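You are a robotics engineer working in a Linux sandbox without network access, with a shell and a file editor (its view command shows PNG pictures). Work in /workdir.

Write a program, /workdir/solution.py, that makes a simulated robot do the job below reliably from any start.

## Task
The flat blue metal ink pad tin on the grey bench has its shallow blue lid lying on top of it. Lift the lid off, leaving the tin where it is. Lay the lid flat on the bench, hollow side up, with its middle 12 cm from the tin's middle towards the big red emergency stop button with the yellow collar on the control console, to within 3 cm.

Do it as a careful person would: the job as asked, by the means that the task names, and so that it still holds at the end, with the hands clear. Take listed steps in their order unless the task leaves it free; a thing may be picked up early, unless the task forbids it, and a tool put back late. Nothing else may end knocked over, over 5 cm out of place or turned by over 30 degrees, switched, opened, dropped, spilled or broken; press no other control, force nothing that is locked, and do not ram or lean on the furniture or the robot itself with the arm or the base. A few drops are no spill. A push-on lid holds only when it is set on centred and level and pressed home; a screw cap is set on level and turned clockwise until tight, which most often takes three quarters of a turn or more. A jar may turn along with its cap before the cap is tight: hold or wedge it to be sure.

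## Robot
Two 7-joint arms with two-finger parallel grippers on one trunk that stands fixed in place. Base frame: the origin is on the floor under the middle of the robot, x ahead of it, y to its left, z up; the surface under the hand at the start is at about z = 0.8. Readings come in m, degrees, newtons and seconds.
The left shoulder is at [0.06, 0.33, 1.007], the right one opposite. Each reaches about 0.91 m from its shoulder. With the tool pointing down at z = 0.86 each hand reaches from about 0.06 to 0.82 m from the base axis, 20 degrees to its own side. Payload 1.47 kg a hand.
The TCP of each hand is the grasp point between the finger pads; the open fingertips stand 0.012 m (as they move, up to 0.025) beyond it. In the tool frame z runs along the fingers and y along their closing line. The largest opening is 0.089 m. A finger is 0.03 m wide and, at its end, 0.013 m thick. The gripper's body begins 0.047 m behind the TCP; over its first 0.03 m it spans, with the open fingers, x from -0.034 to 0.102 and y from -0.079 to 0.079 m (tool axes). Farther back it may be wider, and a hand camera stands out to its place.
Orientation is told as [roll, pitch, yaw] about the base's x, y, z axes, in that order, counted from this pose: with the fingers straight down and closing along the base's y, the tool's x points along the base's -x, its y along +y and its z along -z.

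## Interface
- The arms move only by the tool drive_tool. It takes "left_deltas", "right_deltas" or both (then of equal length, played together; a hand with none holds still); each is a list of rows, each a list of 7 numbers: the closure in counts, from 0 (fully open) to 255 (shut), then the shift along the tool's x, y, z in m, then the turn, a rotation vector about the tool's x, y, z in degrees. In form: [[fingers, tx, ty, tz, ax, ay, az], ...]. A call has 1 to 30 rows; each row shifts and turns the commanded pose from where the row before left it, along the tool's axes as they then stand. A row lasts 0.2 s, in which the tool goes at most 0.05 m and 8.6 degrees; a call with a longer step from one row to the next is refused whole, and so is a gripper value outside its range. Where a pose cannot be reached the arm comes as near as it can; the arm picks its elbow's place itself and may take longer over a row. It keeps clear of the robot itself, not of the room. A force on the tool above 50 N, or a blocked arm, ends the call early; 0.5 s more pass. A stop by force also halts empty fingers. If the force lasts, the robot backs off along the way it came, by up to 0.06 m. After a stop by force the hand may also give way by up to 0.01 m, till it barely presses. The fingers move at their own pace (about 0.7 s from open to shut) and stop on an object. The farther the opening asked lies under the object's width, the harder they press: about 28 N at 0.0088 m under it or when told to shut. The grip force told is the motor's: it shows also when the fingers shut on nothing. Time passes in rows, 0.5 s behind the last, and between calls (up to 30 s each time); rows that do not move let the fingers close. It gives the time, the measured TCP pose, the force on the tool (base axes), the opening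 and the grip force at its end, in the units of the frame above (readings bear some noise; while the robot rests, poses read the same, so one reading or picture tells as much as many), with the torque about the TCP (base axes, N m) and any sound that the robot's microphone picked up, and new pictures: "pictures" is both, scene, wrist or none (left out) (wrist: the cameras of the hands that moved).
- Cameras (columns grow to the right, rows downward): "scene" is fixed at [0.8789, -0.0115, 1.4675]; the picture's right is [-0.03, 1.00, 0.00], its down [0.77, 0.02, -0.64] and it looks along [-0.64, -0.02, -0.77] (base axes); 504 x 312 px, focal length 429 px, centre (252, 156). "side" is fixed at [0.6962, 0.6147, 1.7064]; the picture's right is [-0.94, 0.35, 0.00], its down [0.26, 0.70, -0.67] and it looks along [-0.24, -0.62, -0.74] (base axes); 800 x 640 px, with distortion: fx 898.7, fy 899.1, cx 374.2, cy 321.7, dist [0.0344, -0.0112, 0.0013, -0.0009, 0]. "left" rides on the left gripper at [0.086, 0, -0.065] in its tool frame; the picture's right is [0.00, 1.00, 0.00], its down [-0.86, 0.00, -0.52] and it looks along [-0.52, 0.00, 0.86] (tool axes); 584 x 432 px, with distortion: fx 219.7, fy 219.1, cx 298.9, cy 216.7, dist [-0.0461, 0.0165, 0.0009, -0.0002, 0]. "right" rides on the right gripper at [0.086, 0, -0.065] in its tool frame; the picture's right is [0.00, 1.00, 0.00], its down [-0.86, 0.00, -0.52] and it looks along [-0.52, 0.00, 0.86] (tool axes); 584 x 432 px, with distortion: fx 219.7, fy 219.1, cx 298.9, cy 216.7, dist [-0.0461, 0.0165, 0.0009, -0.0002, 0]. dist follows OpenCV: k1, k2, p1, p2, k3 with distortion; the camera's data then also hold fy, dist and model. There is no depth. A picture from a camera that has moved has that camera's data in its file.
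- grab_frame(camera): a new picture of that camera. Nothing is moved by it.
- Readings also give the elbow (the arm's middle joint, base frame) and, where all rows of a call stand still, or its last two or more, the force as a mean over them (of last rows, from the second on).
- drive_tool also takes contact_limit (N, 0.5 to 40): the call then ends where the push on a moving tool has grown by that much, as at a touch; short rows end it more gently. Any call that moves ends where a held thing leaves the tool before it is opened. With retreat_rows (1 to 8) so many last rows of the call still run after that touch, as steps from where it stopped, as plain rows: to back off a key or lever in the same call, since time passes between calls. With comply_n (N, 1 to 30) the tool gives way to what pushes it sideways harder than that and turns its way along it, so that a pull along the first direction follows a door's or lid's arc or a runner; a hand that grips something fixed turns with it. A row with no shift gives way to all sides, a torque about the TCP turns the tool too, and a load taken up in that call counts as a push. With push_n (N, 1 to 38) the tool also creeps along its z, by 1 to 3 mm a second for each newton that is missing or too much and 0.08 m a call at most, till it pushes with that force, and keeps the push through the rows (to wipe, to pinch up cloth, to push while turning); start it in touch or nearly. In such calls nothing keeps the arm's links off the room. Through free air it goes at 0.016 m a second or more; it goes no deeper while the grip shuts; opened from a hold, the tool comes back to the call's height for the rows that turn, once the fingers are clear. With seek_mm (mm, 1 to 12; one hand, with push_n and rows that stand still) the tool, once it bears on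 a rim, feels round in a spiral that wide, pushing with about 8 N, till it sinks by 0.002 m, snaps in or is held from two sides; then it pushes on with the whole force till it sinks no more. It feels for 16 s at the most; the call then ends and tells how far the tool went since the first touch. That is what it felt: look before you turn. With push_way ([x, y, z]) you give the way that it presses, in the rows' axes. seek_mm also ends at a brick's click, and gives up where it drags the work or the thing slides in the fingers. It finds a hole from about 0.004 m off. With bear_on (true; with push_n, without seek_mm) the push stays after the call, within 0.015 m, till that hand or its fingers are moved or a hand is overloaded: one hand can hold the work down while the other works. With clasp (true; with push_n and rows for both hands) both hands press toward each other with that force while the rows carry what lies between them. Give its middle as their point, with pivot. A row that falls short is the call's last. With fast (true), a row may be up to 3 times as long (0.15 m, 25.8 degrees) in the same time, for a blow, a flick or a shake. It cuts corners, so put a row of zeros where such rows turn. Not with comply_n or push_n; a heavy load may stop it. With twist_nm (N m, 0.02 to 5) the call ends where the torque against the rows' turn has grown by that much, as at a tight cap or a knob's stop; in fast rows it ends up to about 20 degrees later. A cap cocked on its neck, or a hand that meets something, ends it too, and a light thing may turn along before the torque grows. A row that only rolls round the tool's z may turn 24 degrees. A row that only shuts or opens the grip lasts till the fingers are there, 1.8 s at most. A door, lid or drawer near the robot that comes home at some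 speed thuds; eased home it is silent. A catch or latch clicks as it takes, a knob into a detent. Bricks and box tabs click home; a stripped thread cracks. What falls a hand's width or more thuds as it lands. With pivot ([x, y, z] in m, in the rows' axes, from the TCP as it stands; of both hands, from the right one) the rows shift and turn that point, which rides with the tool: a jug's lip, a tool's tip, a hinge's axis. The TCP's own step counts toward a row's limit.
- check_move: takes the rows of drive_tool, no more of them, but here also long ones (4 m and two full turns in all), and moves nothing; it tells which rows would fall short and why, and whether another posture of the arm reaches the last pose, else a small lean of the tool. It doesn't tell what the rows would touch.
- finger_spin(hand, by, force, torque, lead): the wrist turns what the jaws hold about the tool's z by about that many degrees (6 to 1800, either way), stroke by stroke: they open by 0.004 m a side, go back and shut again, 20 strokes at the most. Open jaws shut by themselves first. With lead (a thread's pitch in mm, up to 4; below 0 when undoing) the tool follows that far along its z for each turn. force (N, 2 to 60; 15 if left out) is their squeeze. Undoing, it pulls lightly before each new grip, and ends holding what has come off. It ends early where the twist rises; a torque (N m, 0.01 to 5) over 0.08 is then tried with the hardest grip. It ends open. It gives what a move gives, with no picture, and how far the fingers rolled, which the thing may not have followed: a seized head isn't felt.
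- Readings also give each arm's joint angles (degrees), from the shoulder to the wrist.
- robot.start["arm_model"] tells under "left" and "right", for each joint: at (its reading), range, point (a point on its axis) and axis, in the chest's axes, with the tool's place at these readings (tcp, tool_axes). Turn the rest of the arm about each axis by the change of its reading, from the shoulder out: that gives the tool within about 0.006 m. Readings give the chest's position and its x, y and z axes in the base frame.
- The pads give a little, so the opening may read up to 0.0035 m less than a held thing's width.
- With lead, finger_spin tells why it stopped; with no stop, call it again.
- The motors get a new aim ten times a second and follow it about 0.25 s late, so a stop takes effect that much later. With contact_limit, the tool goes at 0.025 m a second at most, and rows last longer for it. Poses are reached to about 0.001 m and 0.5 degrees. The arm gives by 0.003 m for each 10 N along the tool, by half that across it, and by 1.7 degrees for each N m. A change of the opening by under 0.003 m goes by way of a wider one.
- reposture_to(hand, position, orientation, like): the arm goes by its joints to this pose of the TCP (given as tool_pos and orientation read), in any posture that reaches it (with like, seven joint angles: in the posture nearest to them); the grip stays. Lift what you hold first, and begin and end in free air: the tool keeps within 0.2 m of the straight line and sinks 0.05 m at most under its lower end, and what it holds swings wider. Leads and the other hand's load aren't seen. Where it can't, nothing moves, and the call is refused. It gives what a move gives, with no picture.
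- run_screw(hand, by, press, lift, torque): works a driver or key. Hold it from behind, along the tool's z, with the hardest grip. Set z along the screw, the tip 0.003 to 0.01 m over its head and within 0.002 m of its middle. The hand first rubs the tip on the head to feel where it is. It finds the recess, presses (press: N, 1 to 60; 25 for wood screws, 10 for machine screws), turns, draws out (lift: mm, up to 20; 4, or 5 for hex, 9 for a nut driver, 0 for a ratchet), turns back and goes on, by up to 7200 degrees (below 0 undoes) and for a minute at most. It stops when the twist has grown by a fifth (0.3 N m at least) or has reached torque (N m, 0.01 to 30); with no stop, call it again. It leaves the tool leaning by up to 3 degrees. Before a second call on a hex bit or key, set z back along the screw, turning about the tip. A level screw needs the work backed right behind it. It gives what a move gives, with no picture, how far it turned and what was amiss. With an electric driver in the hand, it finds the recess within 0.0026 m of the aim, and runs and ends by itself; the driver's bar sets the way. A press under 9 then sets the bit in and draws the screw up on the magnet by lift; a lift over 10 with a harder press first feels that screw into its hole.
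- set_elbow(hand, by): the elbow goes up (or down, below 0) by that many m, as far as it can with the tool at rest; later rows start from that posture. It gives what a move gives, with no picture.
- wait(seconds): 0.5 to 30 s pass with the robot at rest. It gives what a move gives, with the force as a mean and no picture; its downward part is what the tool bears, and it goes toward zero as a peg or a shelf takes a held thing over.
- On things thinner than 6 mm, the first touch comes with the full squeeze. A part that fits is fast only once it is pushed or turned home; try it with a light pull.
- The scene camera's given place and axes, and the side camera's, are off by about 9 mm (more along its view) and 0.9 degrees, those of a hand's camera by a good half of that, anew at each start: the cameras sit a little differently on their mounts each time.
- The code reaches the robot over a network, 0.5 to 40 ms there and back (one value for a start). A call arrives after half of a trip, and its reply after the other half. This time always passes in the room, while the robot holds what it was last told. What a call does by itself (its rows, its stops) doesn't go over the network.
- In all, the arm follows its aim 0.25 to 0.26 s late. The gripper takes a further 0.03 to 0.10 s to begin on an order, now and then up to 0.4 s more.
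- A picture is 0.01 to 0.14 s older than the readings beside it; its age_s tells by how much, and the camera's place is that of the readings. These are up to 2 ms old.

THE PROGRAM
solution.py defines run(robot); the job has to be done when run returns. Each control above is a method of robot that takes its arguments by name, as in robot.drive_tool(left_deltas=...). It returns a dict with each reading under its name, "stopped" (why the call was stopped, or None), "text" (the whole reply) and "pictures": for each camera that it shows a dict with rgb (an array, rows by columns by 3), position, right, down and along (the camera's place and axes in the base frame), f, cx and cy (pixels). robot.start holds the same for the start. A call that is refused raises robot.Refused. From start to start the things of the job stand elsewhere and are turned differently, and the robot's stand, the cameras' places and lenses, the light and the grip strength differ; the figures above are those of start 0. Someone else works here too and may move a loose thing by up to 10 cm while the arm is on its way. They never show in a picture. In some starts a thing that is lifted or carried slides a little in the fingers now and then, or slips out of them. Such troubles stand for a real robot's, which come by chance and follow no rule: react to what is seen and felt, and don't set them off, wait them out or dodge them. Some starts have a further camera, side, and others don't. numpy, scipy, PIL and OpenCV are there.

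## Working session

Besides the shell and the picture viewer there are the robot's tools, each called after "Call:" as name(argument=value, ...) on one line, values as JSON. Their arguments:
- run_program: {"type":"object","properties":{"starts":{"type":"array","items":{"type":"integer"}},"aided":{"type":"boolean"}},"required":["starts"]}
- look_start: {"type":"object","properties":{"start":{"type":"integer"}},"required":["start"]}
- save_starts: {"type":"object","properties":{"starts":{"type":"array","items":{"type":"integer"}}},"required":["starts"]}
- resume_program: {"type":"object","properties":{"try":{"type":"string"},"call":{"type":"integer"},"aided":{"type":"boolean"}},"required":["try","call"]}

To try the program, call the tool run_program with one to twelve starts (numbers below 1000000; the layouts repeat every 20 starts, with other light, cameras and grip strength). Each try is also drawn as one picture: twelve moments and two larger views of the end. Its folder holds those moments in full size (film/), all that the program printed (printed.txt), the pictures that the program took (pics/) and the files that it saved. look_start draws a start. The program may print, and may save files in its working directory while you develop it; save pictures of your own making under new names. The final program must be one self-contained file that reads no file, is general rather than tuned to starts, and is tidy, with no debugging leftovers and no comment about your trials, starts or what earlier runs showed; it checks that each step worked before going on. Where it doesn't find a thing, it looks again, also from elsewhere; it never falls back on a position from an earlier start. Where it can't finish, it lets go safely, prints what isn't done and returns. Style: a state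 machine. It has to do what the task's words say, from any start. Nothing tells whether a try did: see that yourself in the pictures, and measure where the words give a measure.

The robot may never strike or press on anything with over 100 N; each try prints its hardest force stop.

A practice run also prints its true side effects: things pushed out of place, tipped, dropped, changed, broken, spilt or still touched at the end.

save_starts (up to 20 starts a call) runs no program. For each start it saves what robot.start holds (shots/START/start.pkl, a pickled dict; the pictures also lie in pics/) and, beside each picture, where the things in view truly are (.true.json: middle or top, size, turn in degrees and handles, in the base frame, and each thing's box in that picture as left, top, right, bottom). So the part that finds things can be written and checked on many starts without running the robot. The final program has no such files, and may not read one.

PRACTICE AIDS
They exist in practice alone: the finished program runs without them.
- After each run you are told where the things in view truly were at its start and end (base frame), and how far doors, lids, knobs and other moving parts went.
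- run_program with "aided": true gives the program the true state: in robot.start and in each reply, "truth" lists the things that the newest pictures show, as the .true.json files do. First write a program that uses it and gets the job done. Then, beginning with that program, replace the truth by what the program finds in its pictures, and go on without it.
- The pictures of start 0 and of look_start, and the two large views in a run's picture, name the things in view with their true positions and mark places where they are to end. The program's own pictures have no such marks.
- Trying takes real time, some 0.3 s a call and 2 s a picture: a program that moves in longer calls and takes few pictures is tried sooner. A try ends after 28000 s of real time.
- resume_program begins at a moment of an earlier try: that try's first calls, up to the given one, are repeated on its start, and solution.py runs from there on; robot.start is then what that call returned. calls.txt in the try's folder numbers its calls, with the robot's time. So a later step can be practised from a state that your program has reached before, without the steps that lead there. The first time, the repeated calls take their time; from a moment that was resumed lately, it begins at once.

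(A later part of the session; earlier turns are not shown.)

```bash
cd /workdir && ls . dev runs && wc -l dev/main.py && cat dev/main.py
```

```text
.:
dev
m.py
mont.py
pics
runs
shots
solution.py
start0
tabl.py
zoom.py

dev:
aided1.py
main.py
show.py
t1.py
t2.py
t3.py
t4.py
t5.py
t6.py
vis.py

runs:
002_start0
003_start0
003_start1
003_start2
003_start3
003_start4
003_start5
003_start6
003_start7
003_start8
003_start9
004_start1
004_start10
004_start11
004_start12
004_start13
004_start14
004_start15
004_start16
004_start17
004_start18
004_start3
004_start8
825 dev/main.py
"""Lift the lid off the ink pad tin and lay it on the bench, hollow side up,
12 cm from the tin towards the emergency stop button.

The lid lies on the tin hollow side up, so it is carried level. Units are
metres and degrees; poses are in the robot's base frame unless said otherwise.
"""

from collections import Counter
from dataclasses import dataclass
from enum import Enum, auto
from itertools import combinations, product

import cv2
import numpy as np
from scipy.ndimage import gaussian_filter1d, map_coordinates
from scipy.optimize import least_squares
from scipy.spatial.transform import Rotation

# The job
OFFSET = 0.12                 # from the tin's middle to the lid's middle
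TOLERANCE = 0.03
WELL_PLACED = 0.012           # a lid that lies farther off than this is laid again

# The things: length, width, height
LID = np.array([0.086, 0.062, 0.008])
TIN = np.array([0.082, 0.058, 0.009])
PAD_TOP = 0.011               # the pad stands a little above the tin's wall
COLLAR_RADIUS = 0.018         # a ring that lies on the button's yellow collar
COLLAR_DEPTH = 0.030          # the collar lies this far below the middle of the red part
BENCH_ABOUT = 0.8

# The gripper: closure in counts, and how far the tips stand beyond the TCP at each gap
OPEN, AJAR, GRIP = 0, 36, 115
AJAR_GAP = 0.077
TIP_GAPS = [0.054, 0.061, 0.068, 0.079, 0.089]
TIP_LENGTHS = [0.0224, 0.0210, 0.0195, 0.0160, 0.0120]
FINGER_WIDTH, FINGER_THICKNESS = 0.030, 0.013
PAD_END, PAD_INSET = 0.010, 0.0008    # an open finger's pad, as the hand camera sees it

# The handling
FULL_BITE, LEAST_BITE = 0.013, 0.002  # how far the fingertips reach below the lid's rim
STANDOFF = 0.035
CARRY_HEIGHT = 0.031          # of the lid's underside above the bench
SURVEY_HEIGHT = 0.17
MOST_VISITS = 12              # to any one state

UP = np.array([0.0, 0.0, 1.0])
FINGERS_DOWN = np.diag([-1.0, 1.0, -1.0])
SIDE = {"left": 1.0, "right": -1.0}

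# Places to look around from: hand, position, pitch, yaw
LOOKOUTS = [
    ("right", (0.50, -0.12, 1.15), -28, -25),
    ("right", (0.52, -0.42, 1.15), -28, -10),
    ("right", (0.60, -0.27, 1.12), -20, -20),
    ("right", (0.42, -0.40, 1.20), -25, -50),
    ("left", (0.50, 0.12, 1.15), -28, 0),
    ("left", (0.52, 0.40, 1.15), -28, 15),
]


# --------------------------------------------------------------------------- geometry

def turned(roll=0.0, pitch=0.0, yaw=0.0):
    return Rotation.from_euler("xyz", [roll, pitch, yaw], degrees=True).as_matrix()


@dataclass
class Pose:
    p: np.ndarray
    R: np.ndarray

    def __matmul__(self, other):
        return Pose(self.world(other.p), self.R @ other.R)

    def world(self, points):
        return self.p + np.asarray(points) @ self.R.T

    def local(self, points):
        return (np.asarray(points) - self.p) @ self.R

    def inverse(self):
        return Pose(-self.R.T @ self.p, self.R.T)

    def raised(self, by):
        return Pose(self.p + by * UP, self.R)

    def near(self, other, distance, angle):
        return np.linalg.norm(self.p - other.p) <= distance and self.angle_to(other) <= angle

    def angle_to(self, other):
        return np.degrees(Rotation.from_matrix(self.R.T @ other.R).magnitude())

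    @property
    def yaw(self):
        """The heading of the x axis."""
        return np.degrees(np.arctan2(self.R[1, 0], self.R[0, 0]))

    @property
    def tilt(self):
        return np.degrees(np.arccos(min(1.0, abs(self.R[2, 2]))))


@dataclass
class Layout:
    """Where the tin and the lid are: the middle of each underside, with x along the length."""
    tin: Pose
    lid: Pose

    @property
    def bench(self):
        return self.tin.p[2]

    @property
    def middle(self):
        return (self.tin.p + self.lid.p) / 2

    def boxes(self):
        return box_corners(self.tin, TIN), box_corners(self.lid, LID)


def box_corners(pose, size):
    return pose.world(np.array(list(product((-0.5, 0.5), (-0.5, 0.5), (0, 1)))) * size)


def upright(pose):
    """The tool's axes with the same heading and the fingers straight down."""
    return turned(yaw=pose.yaw + 180) @ FINGERS_DOWN


# --------------------------------------------------------------------------- pictures

class View:
    """A picture with its camera, evened out so that grey things look grey."""

    def __init__(self, picture):
        axes = np.column_stack([picture["right"], picture["down"], picture["along"]])
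        self.camera = Pose(np.array(picture["position"], float), axes.astype(float))
        self.f = picture["f"]
        self.matrix = np.array([[self.f, 0, picture["cx"]],
                                [0, picture.get("fy", self.f), picture["cy"]],
                                [0, 0, 1.0]])
        self.dist = np.array(picture.get("dist", np.zeros(5)), float)

        rgb = cv2.GaussianBlur(np.asarray(picture["rgb"], np.float32), (0, 0), 0.7)
        samples = rgb[::4, ::4].reshape(-1, 3)
        low, high = samples.min(1), samples.max(1)
        grey = samples[(low > 80) & (high - low < 0.22 * high)]
        self.rgb = rgb / np.maximum(np.median(grey if len(grey) else samples, axis=0), 1)
        red, green, blue = np.moveaxis(self.rgb, 2, 0)
        self.blue = (blue - (red + green) / 2) / (blue + 0.14) > 0.14
        self.dark = (self.rgb.max(2) < 0.45) & ~self.blue
        self.bare = ~self.blue & ~self.dark

    def undistorted(self, pixels):
        pixels = np.asarray(pixels, float).reshape(-1, 1, 2)
        return cv2.undistortPoints(pixels, self.matrix, self.dist).reshape(-1, 2)

    def rays(self, pixels):
        flat = self.undistorted(pixels)
        rays = np.column_stack([flat, np.ones(len(flat))]) @ self.camera.R.T
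        return rays / np.linalg.norm(rays, axis=1, keepdims=True)

    def pixels(self, points):
        local = self.camera.local(np.reshape(points, (-1, 3)))
        return cv2.projectPoints(local, np.zeros(3), np.zeros(3), self.matrix, self.dist)[0][:, 0]

    def sample(self, image, pixels):
        return map_coordinates(image.astype(np.float32), [pixels[..., 1], pixels[..., 0]], order=1)

    def covered_by(self, corners):
        """The mask of the pixels that a convex body takes up."""
        mask = np.zeros(self.blue.shape, np.uint8)
        pixels = np.clip(self.pixels(corners), -5000, 5000).round().astype(np.int32)
        return cv2.fillConvexPoly(mask, cv2.convexHull(pixels), 1).astype(bool)

    def outside(self, edge, corners):
        """How many pixels each undistorted edge point lies outside a convex body's outline."""
        local = self.camera.local(corners)
        flat = local[:, :2] / np.maximum(local[:, 2:], 0.01)
        hull = flat[cv2.convexHull(flat.astype(np.float32), returnPoints=False)[:, 0]]
        sides = np.roll(hull, -1, axis=0) - hull
        normals = sides[:, ::-1] * [1, -1] / (np.linalg.norm(sides, axis=1, keepdims=True) + 1e-12)
        return (edge @ normals.T - (hull * normals).sum(1)).max(1) * self.f

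    def edge(self, mask, count=160):
        """Sub-pixel points of a dark patch's outline, where it stands against something light."""
        ring = outline(mask)
        normals = gaussian_filter1d(ring, 2, axis=0, order=1, mode="wrap")[:, ::-1] * [-1, 1]
        normals /= np.linalg.norm(normals, axis=1, keepdims=True) + 1e-9
        every = max(1, len(ring) // count)
        ring, normals = ring[::every], normals[::every]
        steps = np.arange(-3, 4.01, 0.25)
        profile = self.sample(self.rgb[..., 0], ring[:, None] + steps[:, None] * normals[:, None])
        rise = np.gradient(profile, axis=1)
        weight = np.clip(rise - 0.6 * rise.max(1, keepdims=True), 0, None) + 1e-9
        points = ring + normals * (weight @ steps / weight.sum(1))[:, None]
        return points[profile[:, -1] > np.maximum(profile.min(1) + 0.11, 0.36)]


def outline(mask):
    rings, _ = cv2.findContours(mask.astype(np.uint8), cv2.RETR_EXTERNAL, cv2.CHAIN_APPROX_NONE)
    return max(rings, key=len)[:, 0].astype(float)


def patches(mask, least):
    """The connected parts of a mask that have at least so many pixels, the largest first."""
    _, labels, stats, _ = cv2.connectedComponentsWithStats(mask.astype(np.uint8))
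    areas = stats[:, cv2.CC_STAT_AREA]
    return [labels == i for i in np.argsort(-areas) if i and areas[i] >= least]


def mount_error(view, tool, gap):
    """How far a hand camera sits from its given place, in tool axes, told by the open fingers."""
    rows, columns = np.indices(view.dark.shape)
    fingers = []
    for side in (-1, 1):
        face = gap / 2 + PAD_INSET
        column, row = view.pixels(tool.world([0, side * face, 0]))[0]
        found = patches(view.dark & (np.hypot(columns - column, rows - row) < 75), 500)
        edge = view.edge(found[0], 400) if found else []
        if len(edge) < 60:
            return None
        inward = -side * edge[:, 0]
        tip = edge[:, 1] < edge[:, 1].min() + 1.5
        edge = edge[(inward > inward[tip].mean() - 2) & (edge[:, 1] < edge[inward.argmax(), 1] + 18)]
        if len(edge) < 40:
            return None
        corners = list(product((-0.0148, 0.0148), (side * face, side * (face + 0.008)), (-0.03, PAD_END)))
        fingers.append((view.undistorted(edge), np.array(corners)))

    def misses(error):
        return np.concatenate([view.outside(edge, tool.world(corners - error)) for edge, corners in fingers])

    fit = least_squares(misses, np.zeros(3), loss="soft_l1", f_scale=0.5, x_scale=0.001)
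    return fit.x if np.mean(np.abs(fit.fun) < 1.5) > 0.85 and np.linalg.norm(fit.x) < 0.025 else None


# --------------------------------------------------------------------------- finding the tin and the lid

@dataclass
class Blob:
    mask: np.ndarray
    pose: Pose                # on the bench, with x along its length
    area: float               # in lids


def blue_blobs(view, bench):
    """The blue patches that are about as large as the tin, the lid, both or a part of them."""
    blobs = []
    for mask in patches(view.blue, 120):
        rays = view.rays(outline(mask))
        if rays[:, 2].max() > -0.2:
            continue
        ring = view.camera.p + rays * ((bench + PAD_TOP - view.camera.p[2]) / rays[:, 2:])
        ring = (ring[:, :2] * 1000).astype(np.float32)
        moments = cv2.moments(ring)
        area = moments["m00"] / 1e6 / (LID[0] * LID[1])
        if 0.15 < area < 2.8:
            _, (a, b), yaw = cv2.minAreaRect(ring)
            x, y = np.array([moments["m10"], moments["m01"]]) / moments["m00"] / 1000
            blobs.append(Blob(mask, Pose(np.array([x, y, bench]), turned(yaw=yaw + 90 * (b > a))), area))
    return blobs


def closed_layout(v):
    tin = Pose(v[:3], turned(yaw=v[3]))
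    return Layout(tin, tin.raised(PAD_TOP))


def free_layout(v):
    return Layout(Pose(v[:3], turned(yaw=v[3])), Pose(v[4:7], turned(v[8], v[9], v[7])))


def fit_outline(view, edge, model, guess, spread):
    """Fit a layout's outline to edge points. Gives the cost, the share of points met and the layout."""
    guess, spread = np.array(guess, float), np.array(spread)

    def misses(steps):
        tin, lid = model(guess + steps * spread).boxes()
        return np.append(np.minimum(view.outside(edge, tin), view.outside(edge, lid)), steps)

    steps = np.zeros(len(guess))
    for loss, scale in (("soft_l1", 2.0), ("cauchy", 0.7)):
        fit = least_squares(misses, steps, loss=loss, f_scale=scale, max_nfev=25, ftol=1e-4)
        steps = fit.x
    return fit.cost, np.mean(np.abs(fit.fun[:len(edge)]) < 1.3), model(guess + steps * spread)


def fit_closed(view, edge, blob):
    return fit_outline(view, edge, closed_layout, [*blob.pose.p, blob.pose.yaw], [0.02, 0.02, 0.01, 20])


def agreement(view, blobs, layout):
    """The share of the blue and of the layout's outline that overlap; what fingers hide doesn't count."""
    tin, lid = (view.covered_by(corners) for corners in layout.boxes())
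    blue = np.any([blob.mask for blob in blobs], axis=0)
    model = (tin | lid) & ~view.dark
    if (lid & blue).sum() < 0.6 * cv2.contourArea(cv2.convexHull(np.float32(view.pixels(layout.boxes()[1])))):
        return 0.0
    return (model & blue).sum() / (model | blue).sum()


def spot_tin(views, bench):
    """The rough layout from far pictures: the blue patch that looks most like the closed tin."""
    best, best_score = None, 0.7
    for view in views:
        for blob in blue_blobs(view, bench):
            edge = view.edge(blob.mask)
            if blob.area < 0.6 or len(edge) < 30 or np.linalg.norm(blob.pose.p[:2]) > 0.95:
                continue
            _, met, layout = fit_closed(view, view.undistorted(edge), blob)
            score = agreement(view, [blob], layout) * (1 + met) / 2 - 3 * abs(layout.bench - bench)
            if score > best_score:
                best, best_score = closed_layout(np.append(blob.pose.p, layout.tin.yaw)), score
    return best


def free_guesses(blobs, last):
    """Pairs of places, (tin, lid), from which to fit things that don't lie neatly on each other."""
    def opposite(pose):
        centre = np.average([blob.pose.p for blob in blobs], axis=0, weights=[blob.area for blob in blobs])
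        return [Pose(2 * centre - pose.p, turned(yaw=pose.yaw + turn)) for turn in (0, -30, 30, 90)]

    pairs = [(last.tin, last.lid)]
    if len(blobs) > 1:
        pairs += [(blobs[0].pose, blobs[1].pose), (blobs[1].pose, blobs[0].pose)]
    pairs += [(last.tin, blob.pose) for blob in blobs[:2]]
    pairs += [(last.tin, lid) for lid in opposite(last.tin)]
    pairs += [(tin, last.lid) for tin in opposite(last.lid)]
    return pairs


def measure_layout(view, blobs, last):
    """The layout that explains a hand camera's picture, or None."""
    edge = np.vstack([view.edge(blob.mask, 220) for blob in blobs]) if blobs else []
    if len(edge) < 60:
        return None
    edge = view.undistorted(edge)

    _, met, layout = fit_closed(view, edge, blobs[0])
    if met < 0.93:
        fits = []
        spread = [0.003, 0.003, 0.0003, 3, 0.02, 0.02, 0.005, 20, 8, 8]
        for tin, lid in free_guesses(blobs, last):
            guess = [*tin.p[:2], last.bench, tin.yaw, *lid.p[:2], last.bench + PAD_TOP / 2, lid.yaw, 0, 0]
            cost, met, layout = fit_outline(view, edge, free_layout, guess, spread)
            moved = np.linalg.norm(layout.tin.p - last.tin.p) > 0.01
            fits.append((cost + 5 * moved, met, layout))
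            if met > 0.96 and not moved:
                break
        _, met, layout = min(fits, key=lambda fit: fit[0])
    if met < 0.85 or agreement(view, blobs, layout) < 0.85:
< truncated lines 404-528 >
...urn).tolist()] for R in axes]

    def can_follow(self, poses):
        rows = [self.rows(start, end, 1)[0] for start, end in zip([self.pose, *poses], poses)]
        return "every row is in reach" in self.robot.check_move(**{f"{self.hand}_deltas": rows})["text"]

    def move(self, target, step=0.04, **options):
        """Go straight to a pose. Tells whether the tool got there."""
        start = self.pose
        count = np.ceil(max(np.linalg.norm(target.p - start.p) / step, start.angle_to(target) / 7))
        rows = self.rows(start, target, int(np.clip(count, 1, 30)))
        self.reading = self.robot.drive_tool(**{f"{self.hand}_deltas": rows}, **options)
        return not self.reading["stopped"] and self.pose.near(target, 0.006, 3)

    def travel(self, target):
        """Go to a pose through free air, going on once more if the move ends early without a touch."""
        return self.move(target) or (not self.touched and self.move(target))

    def lower_to_touch(self, lowest, step):
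        """Sink until the tool touches something or is down at that height. Tells whether it touched."""
        self.move(self.pose.raised(lowest - self.pose.p[2]), step, contact_limit=3)
        return self.touched

    def set_fingers(self, closure):
        self.closure = closure
        self.reading = self.robot.drive_tool(**{f"{self.hand}_deltas": [[closure, 0, 0, 0, 0, 0, 0]]})

    def rise_to(self, height):
        if self.pose.p[2] < height - 0.005:
            self.travel(self.within_reach(self.pose.raised(height - self.pose.p[2])))

    def park(self, bench):
        self.rise_to(bench + 0.12)
        self.travel(Pose(np.array([0.40, 0.36 * SIDE[self.hand], bench + 0.3]), upright(self.pose)))

    def look(self, calibrate=False):
        """A picture of the hand's camera; with open fingers over the bench it can be calibrated first."""
        view = View(self.robot.grab_frame(camera=self.hand)["pictures"][self.hand])
        error = mount_error(view, self.pose, self.gap) if calibrate else None
        if error is not None:
            self.mount_error = error
        view.camera.p += self.pose.R @ self.mount_error
        return view


# --------------------------------------------------------------------------- planning a grip

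@dataclass
class Plan:
    arm: Arm
    style: tuple              # hand, heading, lean and shift of the grip, and the turn on the way
    grip: Pose                # the tool, with the lid where it lies
    place: Pose               # the tool, with the lid flat on the bench at the goal
    lid_at_goal: Pose
    cost: float

    @property
    def standoff(self):
        return Pose(self.grip.world([0, 0, -STANDOFF]), self.grip.R)


def fingertips(gaps):
    """Points all over the end faces of both fingers at these gaps, in the tool frame."""
    return np.array([(x, side * (gap / 2 + y), np.interp(gap, TIP_GAPS, TIP_LENGTHS))
                     for gap, side, x, y in product(gaps, (-1, 1), np.linspace(-0.5, 0.5, 7) * FINGER_WIDTH,
                                                    np.linspace(0, FINGER_THICKNESS, 4))])


TIPS_HOLDING = fingertips([LID[1]])
TIPS_CLOSING = fingertips(np.linspace(LID[1], AJAR_GAP, 3))


def deepest_grip(layout, heading, lean, shift):
    """A grip across the lid's width, as deep as the bench and the tin allow.

    Gives the tool's pose in the lid's frame and how far the fingertips reach below the rim.
    """
    R = turned(yaw=heading) @ turned(pitch=lean) @ FINGERS_DOWN
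    tips = TIPS_HOLDING @ R.T
    tool = Pose(np.array([shift - tips[:, 0].mean(), 0, LID[2] - FULL_BITE - tips[:, 2].min()]), R)
    swept = layout.tin.local((layout.lid @ tool).world(TIPS_CLOSING))
    over_tin = np.all(np.abs(swept[:, :2]) < TIN[:2] / 2 + [0.003, 0.001], axis=1)
    lack = max(0.0, np.max(np.where(over_tin, PAD_TOP + 0.001, 0.0007) - swept[:, 2])) / layout.lid.R[2, 2]
    return tool.raised(lack), FULL_BITE - lack


def plans(arms, layout, goal, kept):
    """All ways to take the lid to the goal that are in reach, the best first."""
    found = []
    for heading, lean, shift in product((0, 180), (0, -10, 10, -20, 20, -30), (0, -0.014, 0.014, -0.028, 0.028)):
        tool, bite = deepest_grip(layout, heading, lean, shift)
        if bite < LEAST_BITE:
            continue
        grip = layout.lid @ tool
        for arm, turn in product(arms, (0, -25, 25, -50, 50)):
            lid_at_goal = Pose(goal, turned(yaw=layout.lid.yaw + turn))
            place = lid_at_goal @ tool
            slack = min(arm.slack(grip.raised(STANDOFF)), arm.slack(place.raised(CARRY_HEIGHT)))
            if slack < 0.006:
                continue
            style = (arm.hand, heading, lean, shift, turn)
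            cost = (1000 * (FULL_BITE - bite) + 60 * abs(shift) + 0.1 * abs(lean) + 0.03 * abs(turn)
                    + 150 * max(0.0, 0.025 - slack) - 2 * slack + 0.005 * arm.pose.angle_to(grip))
            if kept:
                cost += 1.0 * (style != kept) + 3.0 * (style[:2] != kept[:2])
            found.append(Plan(arm, style, grip, place, lid_at_goal, cost))
    return sorted(found, key=lambda plan: plan.cost)


# --------------------------------------------------------------------------- the state machine

class State(Enum):
    FIND_TIN = auto()
    FIND_BUTTON = auto()
    SURVEY = auto()
    APPROACH = auto()
    GRIP = auto()
    LIFT = auto()
    CARRY = auto()
    SET_DOWN = auto()
    LET_GO = auto()
    GIVE_UP = auto()
    END = auto()


class Job:
    """Each state is a method of the same name; it checks its own result and gives the next state."""

    def __init__(self, robot):
        self.robot = robot
        self.arms = {hand: Arm(robot, hand) for hand in SIDE}
        self.arm = None       # the arm at work
        self.layout = None
        self.button = None
        self.plan = None
        self.visits = Counter()
        self.trouble = ""

    def run(self):
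        state = State.FIND_TIN
        while state is not State.END:
            self.visits[state] += 1
            if self.visits[state] > MOST_VISITS:
                state = self.fail(f"{state.name} was tried too often")
            try:
                state = getattr(self, state.name.lower())()
            except self.robot.Refused as refusal:
                state = State.END if state is State.GIVE_UP else self.fail(f"a move was refused: {refusal}")

    # ----- helpers

    def fail(self, trouble):
        self.trouble = trouble
        return State.GIVE_UP

    @property
    def bench(self):
        return self.layout.bench if self.layout else BENCH_ABOUT

    @property
    def goal(self):
        towards = (self.button - self.layout.tin.p) * [1, 1, 0]
        return self.layout.tin.p + OFFSET * towards / np.linalg.norm(towards)

    @property
    def miss(self):
        """How far the lid is from the goal; infinite unless it lies flat on the bench."""
        lid = self.layout.lid
        flat = lid.tilt < 1 and lid.p[2] < self.bench + PAD_TOP / 2
        return np.linalg.norm(lid.p - self.goal) if flat else np.inf

    def look_around(self, pitched):
        """Pictures from one lookout after the other."""
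        for hand, position, pitch, yaw in LOOKOUTS:
            self.take_up(self.arms[hand])
            self.arm.travel(Pose(np.array(position), turned(0, pitch * pitched, yaw) @ FINGERS_DOWN))
            yield self.arm.look()

    def take_up(self, arm):
        """Make this the arm at work, with the other one out of its way."""
        if arm is not self.arm:
            for other in self.arms.values():
                if other is not arm:
                    other.park(self.bench)
            self.arm = arm

    def choose_plan(self):
        """Keep the best plan that the arm's joints can follow. Tells whether there is one."""
        tried = Counter()
        for plan in plans(self.arms.values(), self.layout, self.goal, self.plan and self.plan.style):
            tried[plan.style[:2]] += 1
            if tried[plan.style[:2]] > 3:
                continue
            self.take_up(plan.arm)
            if plan.arm.can_follow([plan.standoff, plan.grip, plan.place.raised(CARRY_HEIGHT), plan.place]):
                self.plan = plan
                return True
        return False

    def measure(self, view, around):
        """Update the layout from a picture. Gives whether that worked, and the blue patches near by."""
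        blobs = [blob for blob in blue_blobs(view, self.bench) if np.linalg.norm(blob.pose.p - around) < 0.2]
        layout = measure_layout(view, blobs, self.layout)
        self.layout = layout or self.layout
        return layout is not None, blobs

    # ----- states

    def find_tin(self):
        if self.visits[State.FIND_TIN] > 3:
            return self.fail("the tin and the lid could not be made out")
        if self.layout is None:
            pictures = list(self.robot.start["pictures"].values())
        else:
            self.arm.park(self.bench)
            pictures = [self.robot.grab_frame(camera=camera)["pictures"][camera]
                        for camera in self.robot.start["pictures"]]
        layout = spot_tin([View(picture) for picture in pictures], self.bench)
        if layout is None:
            sightings = (spot_tin([view], self.bench) for view in self.look_around(pitched=False))
            layout = next(filter(None, sightings), None)
        if layout is None:
            return self.fail("the tin was not found")
        self.layout = layout
        return State.FIND_BUTTON if self.button is None else State.SURVEY

    def find_button(self):
        views = []
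        for view in self.look_around(pitched=True):
            views.append(view)
            self.button = locate_button(views, self.bench)
            if self.button is not None:
                return State.SURVEY
        return self.fail("the emergency stop button was not found")

    def survey(self):
        """Look at the tin and the lid from above, before a grip and after letting go."""
        if self.arm.pose.p[2] > self.bench + SURVEY_HEIGHT + 0.05 and self.choose_plan():
            axes = upright(self.plan.grip)
        else:
            axes = upright(self.arm.pose)
        around = self.layout.middle
        for x, y, height in ((0, 0, 0), (0, 0, 0.03), (0.04, 0.04, 0), (-0.03, -0.04, 0), (0, 0, 0.1)):
            position = np.append(around[:2], self.bench + SURVEY_HEIGHT + height) + axes @ [x, y, 0]
            self.arm.travel(self.arm.within_reach(Pose(position, axes)))
            view = self.arm.look(calibrate=True)
            measured, blobs = self.measure(view, around)
            if measured:
                break
            if blobs:
                around = np.mean([blob.pose.p for blob in blobs], axis=0)
        else:
            return State.FIND_TIN

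        tries_left = self.visits[State.SURVEY] < MOST_VISITS and self.visits[State.APPROACH] < MOST_VISITS
        if self.miss > WELL_PLACED and tries_left and self.choose_plan():
            return State.APPROACH
        if self.miss > TOLERANCE:
            return self.fail("no way was found to take the lid from where it lies")
        if not hollow_side_up(view, self.layout.lid):
            return self.fail("the lid is in its place, but its hollow side was not seen to be up")
        print(f"Done: the lid lies hollow side up, {1000 * self.miss:.0f} mm from its place.")
        return State.END

    def approach(self):
        """Stand off just above the lid, until a close look agrees with the plan."""
        for _ in range(4):
            aimed = self.plan
            if not self.arm.pose.near(aimed.standoff, 0.03, 15):
                self.arm.travel(self.arm.within_reach(aimed.standoff.raised(0.05)))
            if not self.arm.travel(aimed.standoff):
                break
            measured, _ = self.measure(self.arm.look(calibrate=True), self.layout.middle)
            if not measured or not self.choose_plan():
                break
            if self.plan.arm is aimed.arm and self.plan.grip.near(aimed.grip, 0.008, 6):
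                return State.GRIP
        return State.LET_GO

    def grip(self):
        """Lower the fingers on both sides of the lid, see that it is still there, and close them."""
        arm, grip = self.arm, self.plan.grip
        arm.closure = AJAR
        if not arm.move(Pose(grip.world([0, 0, -0.02]), grip.R), 0.01):
            return State.LET_GO
        arm.move(grip, 0.003, contact_limit=4)
        for _ in range(2):
            if not arm.touched and not arm.pose.near(grip, 0.001, 1.5):
                arm.move(grip, 0.001, contact_limit=4)
        if not arm.pose.near(grip, 0.003, 3):
            return State.LET_GO

        lid = self.layout.lid
        measured, _ = self.measure(arm.look(), self.layout.middle)
        if measured and not self.layout.lid.near(lid, 0.005, 8):
            return State.LET_GO
        arm.set_fingers(GRIP)
        return State.LIFT if arm.holds_lid else State.LET_GO

    def lift(self):
        """Raise the lid clear of the tin and see that the tin has stayed behind."""
        arm = self.arm
        arm.move(arm.pose.raised(self.bench + CARRY_HEIGHT - self.layout.lid.p[2]), 0.005)
        if not arm.holds_lid:
            return State.LET_GO
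        if not tin_in_place(arm.look(), self.layout.tin):
            arm.lower_to_touch(self.plan.grip.p[2], 0.002)
            return State.LET_GO
        return State.CARRY

    def carry(self):
        arrived = self.arm.move(self.plan.place.raised(CARRY_HEIGHT), 0.015)
        if not self.arm.holds_lid:
            return State.LET_GO
        return State.SET_DOWN if arrived or self.visits[State.CARRY] % 2 == 0 else State.CARRY

    def set_down(self):
        """Lower the lid until it or the fingertips rest on the bench."""
        arm, place = self.arm, self.plan.place
        level = place.p[2] + max(0.0, self.bench - place.world(TIPS_HOLDING)[:, 2].min())
        if not arm.lower_to_touch(level + 0.008, 0.003) and arm.holds_lid:
            arm.lower_to_touch(level - 0.008, 0.001)
        self.layout.lid = self.plan.lid_at_goal
        return State.LET_GO

    def let_go(self):
        """Open the fingers and rise, then look at what became of the lid."""
        arm = self.arm
        if arm.closure == GRIP:
            arm.set_fingers(AJAR)
        arm.move(Pose(arm.pose.world([0, 0, -0.03]), arm.pose.R), 0.01)
        arm.closure = OPEN
        arm.rise_to(self.bench + 0.09)
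        return State.SURVEY

    def give_up(self):
        print(f"Not done: the lid has not been confirmed to lie in its place, because {self.trouble}.")
        if self.arm is not None:
            if self.arm.holds_lid:
                self.arm.lower_to_touch(self.bench + 0.012, 0.0015)
            if self.arm.closure != OPEN:
                self.arm.set_fingers(AJAR)
            self.arm.rise_to(self.bench + SURVEY_HEIGHT)
        return State.END


def run(robot):
    Job(robot).run()
```

```bash
cd /workdir && cat dev/t6.py dev/show.py m.py; cat solution.py | head -150
```

```text
import sys; sys.path.insert(0,'dev')
from main import *
import main,pickle,glob,json,time
np.set_printoptions(suppress=True,precision=1,linewidth=200)
print('spot')
for i in range(20):
    s=pickle.load(open(f'shots/{i}/start.pkl','rb'))
    t=[t for t in json.load(open(f'shots/{i}/pics/000_scene.true.json'))['things'] if t['name']=='ink pad lid'][0]['centre']
    o=[]; t0=time.time()
    for cams in [['scene'],['side'],['left'],['right'],list(s['pictures'])]:
        L=spot_tin([View(s['pictures'][c]) for c in cams],0.8)
        o.append('-' if L is None else f'{(L.tin.p-t)[:2]*1000} {L.tin.yaw%180-90:.0f}')
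    print(i,' | '.join(o),round(time.time()-t0,1))
print('button')
for r in sorted(glob.glob('runs/003*'))+sorted(glob.glob('runs/004_start1?')):
    log=dict(pickle.load(open(r+'/log.pkl','rb')))
    i=int(r.split('start')[1]); b=[t for t in json.load(open(f'shots/{i}/pics/000_scene.true.json'))['things'] if t['name']=='grey bench top'][0]['top']
    V=[View(log['c1']['pictures']['right']),View(log['c2']['pictures']['left'])]
    p=locate_button(V,0.8)
    print(r[5:],None if p is None else ((p-b)*1000,[round(collar_share(v,p),2) for v in V]),[len(red_spots(v)) for v in V])
import sys,pickle,cv2,numpy as np
# show.py out cols scale run:tag[:cam] ...
out,cols,sc=sys.argv[1],int(sys.argv[2]),float(sys.argv[3]); ims=[]
for a in sys.argv[4:]:
    r,tag,*c=a.split(':'); log=pickle.load(open(f'runs/{r}/log.pkl','rb'))
    l=[l for t,l in log if t==tag][-1]; p=l['pictures']; c=c[0] if c else [k for k in p if k!='scene'][0]
    im=cv2.resize(p[c]['rgb'][:,:,::-1],(int(584*sc),int(432*sc)),interpolation=cv2.INTER_CUBIC); cv2.putText(im,a,(3,14),0,0.5,(0,0,255),1); ims.append(im)
while len(ims)%cols: ims.append(np.zeros_like(ims[0]))
cv2.imwrite(out,np.vstack([np.hstack(ims[k:k+cols]) for k in range(0,len(ims),cols)]))
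import sys,cv2,numpy as np
out=sys.argv[1]; cols=int(sys.argv[2]); sc=float(sys.argv[3])
ims=[]
for f in sys.argv[4:]:
    im=cv2.imread(f); im=cv2.resize(im,(int(584*sc),int(432*sc)),interpolation=cv2.INTER_CUBIC if sc>1 else cv2.INTER_AREA)
    cv2.putText(im,'/'.join(f.split('/')[-3::2]),(3,14),0,0.5,(0,255,0),1); ims.append(im)
while len(ims)%cols: ims.append(np.zeros_like(ims[0]))
cv2.imwrite(out,np.vstack([np.hstack(ims[k:k+cols]) for k in range(0,len(ims),cols)]))
import numpy as np, pickle
from scipy.spatial.transform import Rotation as Rot
import builtins
F=open('notes.txt','w')
def print(*a): builtins.print(*a,file=F,flush=True)
R0=np.diag([-1.,1,-1])
def ori(r,p,y): return Rot.from_euler('xyz',[r,p,y],degrees=True).as_matrix()@R0
class A:
    def __init__(s,robot):
        s.r=robot; s.last=robot.start; s.g={'left':0,'right':0}; s.log=[]
        s.cmd={h:s.pose(h) for h in s.g}
    def pose(s,h): return np.array(s.last[h+'_tool_pos']),ori(*s.last[h+'_orientation'])
    def rows(s,h,p,R,step=0.04,turn=8,g=None,n=None):
        p0,Ra=s.cmd[h]; rv=Rot.from_matrix(Ra.T@R).as_rotvec(); d=np.array(p)-p0
        n=n or max(1,int(np.ceil(max(np.linalg.norm(d)/step,np.degrees(np.linalg.norm(rv))/turn))))
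        if g is not None: s.g[h]=g
        out=[]
        for i in range(n):
            Ri=Ra@Rot.from_rotvec(rv*i/n).as_matrix()
            out.append([s.g[h],*map(float,Ri.T@d/n),*map(float,np.degrees(rv)/n)])
        return out
    def go(s,tag,h,p,R,step=0.04,g=None,pics=None,n=None,**k):
        rows=s.rows(h,p,R,step,g=g,n=n)
        if pics: k['pictures']=pics
        s.last=l=s.r.drive_tool(**{h+'_deltas':rows},**k)
        s.cmd[h]=s.pose(h) if l['stopped'] else (np.array(p),R)
        t={t['name']:t for t in l['truth']}
        f=lambda n:(t[n]['centre'],t[n]['yaw'],t[n]['tilt']) if n in t else None
        print(tag,np.round((s.pose(h)[0]-p)*1000,1),'gap',l[h+'_finger_gap'],l[h+'_finger_force'],(l['stopped'] or '')[:90],l['time_s'],*((f('ink pad lid'),f('ink pad')) if pics else ()), [x for x in l['text'].split('\n') if 'sound' in x or 'thud' in x])
        if pics: s.log.append((tag,l))
        return l
    def thing(s,n): return [t for t in s.last['truth'] if t['name']==n][0]
def run(robot):
    a=A(robot)
    c=np.array(a.thing('ink pad lid')['centre'])
    b=np.array(a.thing('grey bench top')['top'])
    a.go('c1','right',[0.5,-0.3,1.15],ori(0,-30,-15),pics='wrist')
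    a.go('c2','left',[0.5,0.1,1.15],ori(0,-25,-25),pics='wrist')
    a.go('park','right',[0.4,-0.33,1.1],ori(0,0,0))
    R=ori(0,0,90)
    a.go('hover','left',[c[0],c[1],0.95],R,pics='wrist')
    for k in range(3):
        t=a.thing('ink pad lid'); c=np.array(t['centre']); R=ori(0,0,t['yaw']%180)
        a.go('near','left',[c[0],c[1],0.86],R,pics='wrist')
        if np.linalg.norm(np.array(a.thing('ink pad lid')['centre'])-c)<0.003: break
    a.go('down','left',[c[0],c[1],0.828],R,step=0.01,pics='wrist')
    a.go('close','left',[c[0],c[1],0.828],R,g=140,n=1)
    a.go('lift','left',[c[0],c[1],0.86],R,step=0.006,pics='wrist')
    d=b[:2]+[0.28,-0.15]-c[:2]; g=c[:2]+0.11*d/np.linalg.norm(d)
    if a.last['left_finger_gap']>0.057: a.go('carry','left',[*g,0.85],R,step=0.012,pics='wrist')
    if a.last['left_finger_gap']>0.057: put(a,g,R)
    else: a.go('rise','left',a.cmd['left'][0]+[0,0,0.04],R,g=0)
    m=(g+c[:2])/2
    a.go('look','left',[*m,0.97],R,g=0,pics='wrist')
    t=np.array(a.thing('ink pad lid')['centre'])
    a.go('look2','left',[t[0]-0.03,t[1]+0.02,0.9],R,g=0,pics='wrist')
    a.go('look3','left',[t[0]+0.02,t[1]+0.02,0.9],R,g=0,pics='wrist')
    pickle.dump(a.log,open('log.pkl','wb'))
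def put(a,g,R):
    a.go('lower','left',[*g,0.828],R,step=0.006)
    a.go('touch','left',[*g,0.816],R,step=0.001,contact_limit=2.5,pics='wrist')
    a.go('open','left',a.cmd['left'][0],R,g=30,n=1)
    a.go('up','left',[*g,0.87],R,step=0.02,pics='wrist')
```

```bash
cd /workdir && sed -n 340,480p dev/main.py
```

```text
    _, met, layout = fit_closed(view, edge, blobs[0])
    if met < 0.93:
        fits = []
        spread = [0.003, 0.003, 0.0003, 3, 0.02, 0.02, 0.005, 20, 8, 8]
        for tin, lid in free_guesses(blobs, last):
            guess = [*tin.p[:2], last.bench, tin.yaw, *lid.p[:2], last.bench + PAD_TOP / 2, lid.yaw, 0, 0]
            cost, met, layout = fit_outline(view, edge, free_layout, guess, spread)
            moved = np.linalg.norm(layout.tin.p - last.tin.p) > 0.01
            fits.append((cost + 5 * moved, met, layout))
            if met > 0.96 and not moved:
                break
        _, met, layout = min(fits, key=lambda fit: fit[0])
    if met < 0.85 or agreement(view, blobs, layout) < 0.85:
        return None

    lid = layout.lid
    if lid.tilt < 4:
        rest = layout.bench + PAD_TOP * (lid.p[2] - layout.bench > PAD_TOP / 2)
        lid = Pose(np.append(lid.p[:2], rest), turned(yaw=lid.yaw))
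    if lid.R[:, 0] @ last.lid.R[:, 0] < 0:
        lid = Pose(lid.p, lid.R @ turned(yaw=180))
    return Layout(layout.tin, lid)


def tin_in_place(view, tin):
    """Whether no bare bench shows where the tin should be."""
    mask = view.covered_by(box_corners(tin, TIN - [0.006, 0.006, 0]))
    return (mask & view.bare).sum() <= 0.04 * mask.sum()


def hollow_side_up(view, lid):
    """Whether the inside of a wall shows as a band that differs from the floor next to it."""
    contrasts = []
    for axis, side in product((0, 1), (-1, 1)):
        wall = np.zeros((15, 3))
        wall[:, axis] = side * (LID[axis] / 2 - 0.001)
        wall[:, 1 - axis] = np.linspace(-0.35, 0.35, 15) * LID[1 - axis]
        floor = wall.copy()
        floor[:, axis] -= side * 0.005
        wall[:, 2], floor[:, 2] = LID[2] / 2, 0.001
        shades = [view.sample(view.rgb.mean(2), view.pixels(lid.world(line))) for line in (wall, floor)]
        contrasts.append(abs(np.median(shades[0] / (shades[1] + 1e-6)) - 1))
    return max(contrasts) > 0.1


# --------------------------------------------------------------------------- finding the button

def red_spots(view):
    """The rays to the compact red patches of a picture, each with its width in radians."""
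    red, green, blue = np.moveaxis(view.rgb, 2, 0)
    mask = (red > 0.4) & (np.maximum(green, blue) < 0.6 * red) & (np.abs(green - blue) < 0.18 * red)
    spots = []
    for patch in patches(mask, 25):
        rows, columns = np.nonzero(patch)
        if max(np.ptp(rows), np.ptp(columns)) < 3 * np.sqrt(len(rows)):
            spots.append((view.rays([columns.mean(), rows.mean()])[0], np.sqrt(len(rows)) / view.f))
    return spots


def collar_share(view, point):
    """How much of a level ring below the point is yellow."""
    red, green, blue = np.moveaxis(view.rgb, 2, 0)
    yellow = (red > 0.8) & (green > 0.7 * red) & (blue < 0.8 * green)
    angles = np.radians(np.arange(0, 360, 15))
    ring = COLLAR_RADIUS * np.column_stack([np.cos(angles), np.sin(angles), 0 * angles])
    return max(view.sample(yellow, view.pixels(point + ring - depth * COLLAR_DEPTH * UP)).mean()
               for depth in (0.7, 0.85, 1.0, 1.15))


def locate_button(views, bench):
    """Where two pictures agree on a red thing of the button's size over a yellow collar, or None."""
    best, best_share = None, 0.3
    for (a, spots_a), (b, spots_b) in combinations([(view, red_spots(view)) for view in views], 2):
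        for (ray_a, width_a), (ray_b, width_b) in product(spots_a, spots_b):
            if ray_a @ ray_b > np.cos(np.radians(10)):
                continue
            ranges = np.linalg.lstsq(np.column_stack([ray_a, -ray_b]), b.camera.p - a.camera.p, rcond=None)[0]
            ends = a.camera.p + ranges[0] * ray_a, b.camera.p + ranges[1] * ray_b
            point, widths = np.mean(ends, axis=0), ranges * [width_a, width_b]
            if (np.linalg.norm(ends[0] - ends[1]) < 0.025 and 0.015 < widths.min() and widths.max() < 0.07
                    and 0.02 < point[2] - bench < 0.3):
                share = min(collar_share(a, point), collar_share(b, point))
                if share > best_share:
                    best, best_share = point, share
    return best


# --------------------------------------------------------------------------- the arms

class Arm:
    """One arm with its gripper and its camera."""

    def __init__(self, robot, hand):
        self.robot, self.hand, self.reading = robot, hand, robot.start
        self.closure = OPEN
        self.mount_error = np.zeros(3)

        model = robot.start["arm_model"][hand]
        shoulder, elbow, wrist = (np.array(model["point"][joint]) for joint in (1, 3, 5))
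        chest = Pose(np.array(robot.start["chest position"]), np.array(robot.start["chest axes"]).T)
        wrist_in_tool = np.array(model["tool_axes"]) @ (wrist - model["tcp"])
        self.shoulder = chest.world(shoulder)
        self.length = np.linalg.norm(elbow - shoulder) + np.linalg.norm(wrist - elbow)
        self.wrist_aside, self.wrist_back = np.hypot(*wrist_in_tool[:2]), wrist_in_tool[2]

    @property
    def pose(self):
        return Pose(np.array(self.reading[f"{self.hand}_tool_pos"]),
                    turned(*self.reading[f"{self.hand}_orientation"]) @ FINGERS_DOWN)

    @property
    def gap(self):
        return self.reading[f"{self.hand}_finger_gap"]

    @property
    def holds_lid(self):
        return self.closure == GRIP and abs(self.gap - LID[1]) < 0.005

    @property
    def touched(self):
        return "force" in (self.reading["stopped"] or "")

    def slack(self, pose):
        """How much of the arm's length is to spare at this pose."""
        x, y, z = pose.local(self.shoulder)
        return self.length - np.hypot(np.hypot(x, y) - self.wrist_aside, z - self.wrist_back)

    def within_reach(self, pose):
        """The pose, drawn towards the shoulder as far as is needed to reach it with ease."""
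        inward = (self.shoulder - pose.p) * [1, 1, 0]
        poses = (Pose(pose.p + share * inward, pose.R) for share in np.arange(0, 0.6, 0.01))
        return next((drawn for drawn in poses if self.slack(drawn) > 0.02), pose)

    def rows(self, start, end, count):
        shift = (end.p - start.p) / count
        turn = Rotation.from_matrix(start.R.T @ end.R).as_rotvec() / count
        axes = (start.R @ Rotation.from_rotvec(turn * row).as_matrix() for row in range(count))
        return [[self.closure, *(shift @ R).tolist(), *np.degrees(turn).tolist()] for R in axes]

    def can_follow(self, poses):
```

```bash
cd /workdir && python dev/show.py /tmp/a.png 2 1.3 003_start8:c1 003_start8:c2 004_start13:c1 004_start13:c2 004_start16:c1 004_start16:c2
```

```text
(no output)
```

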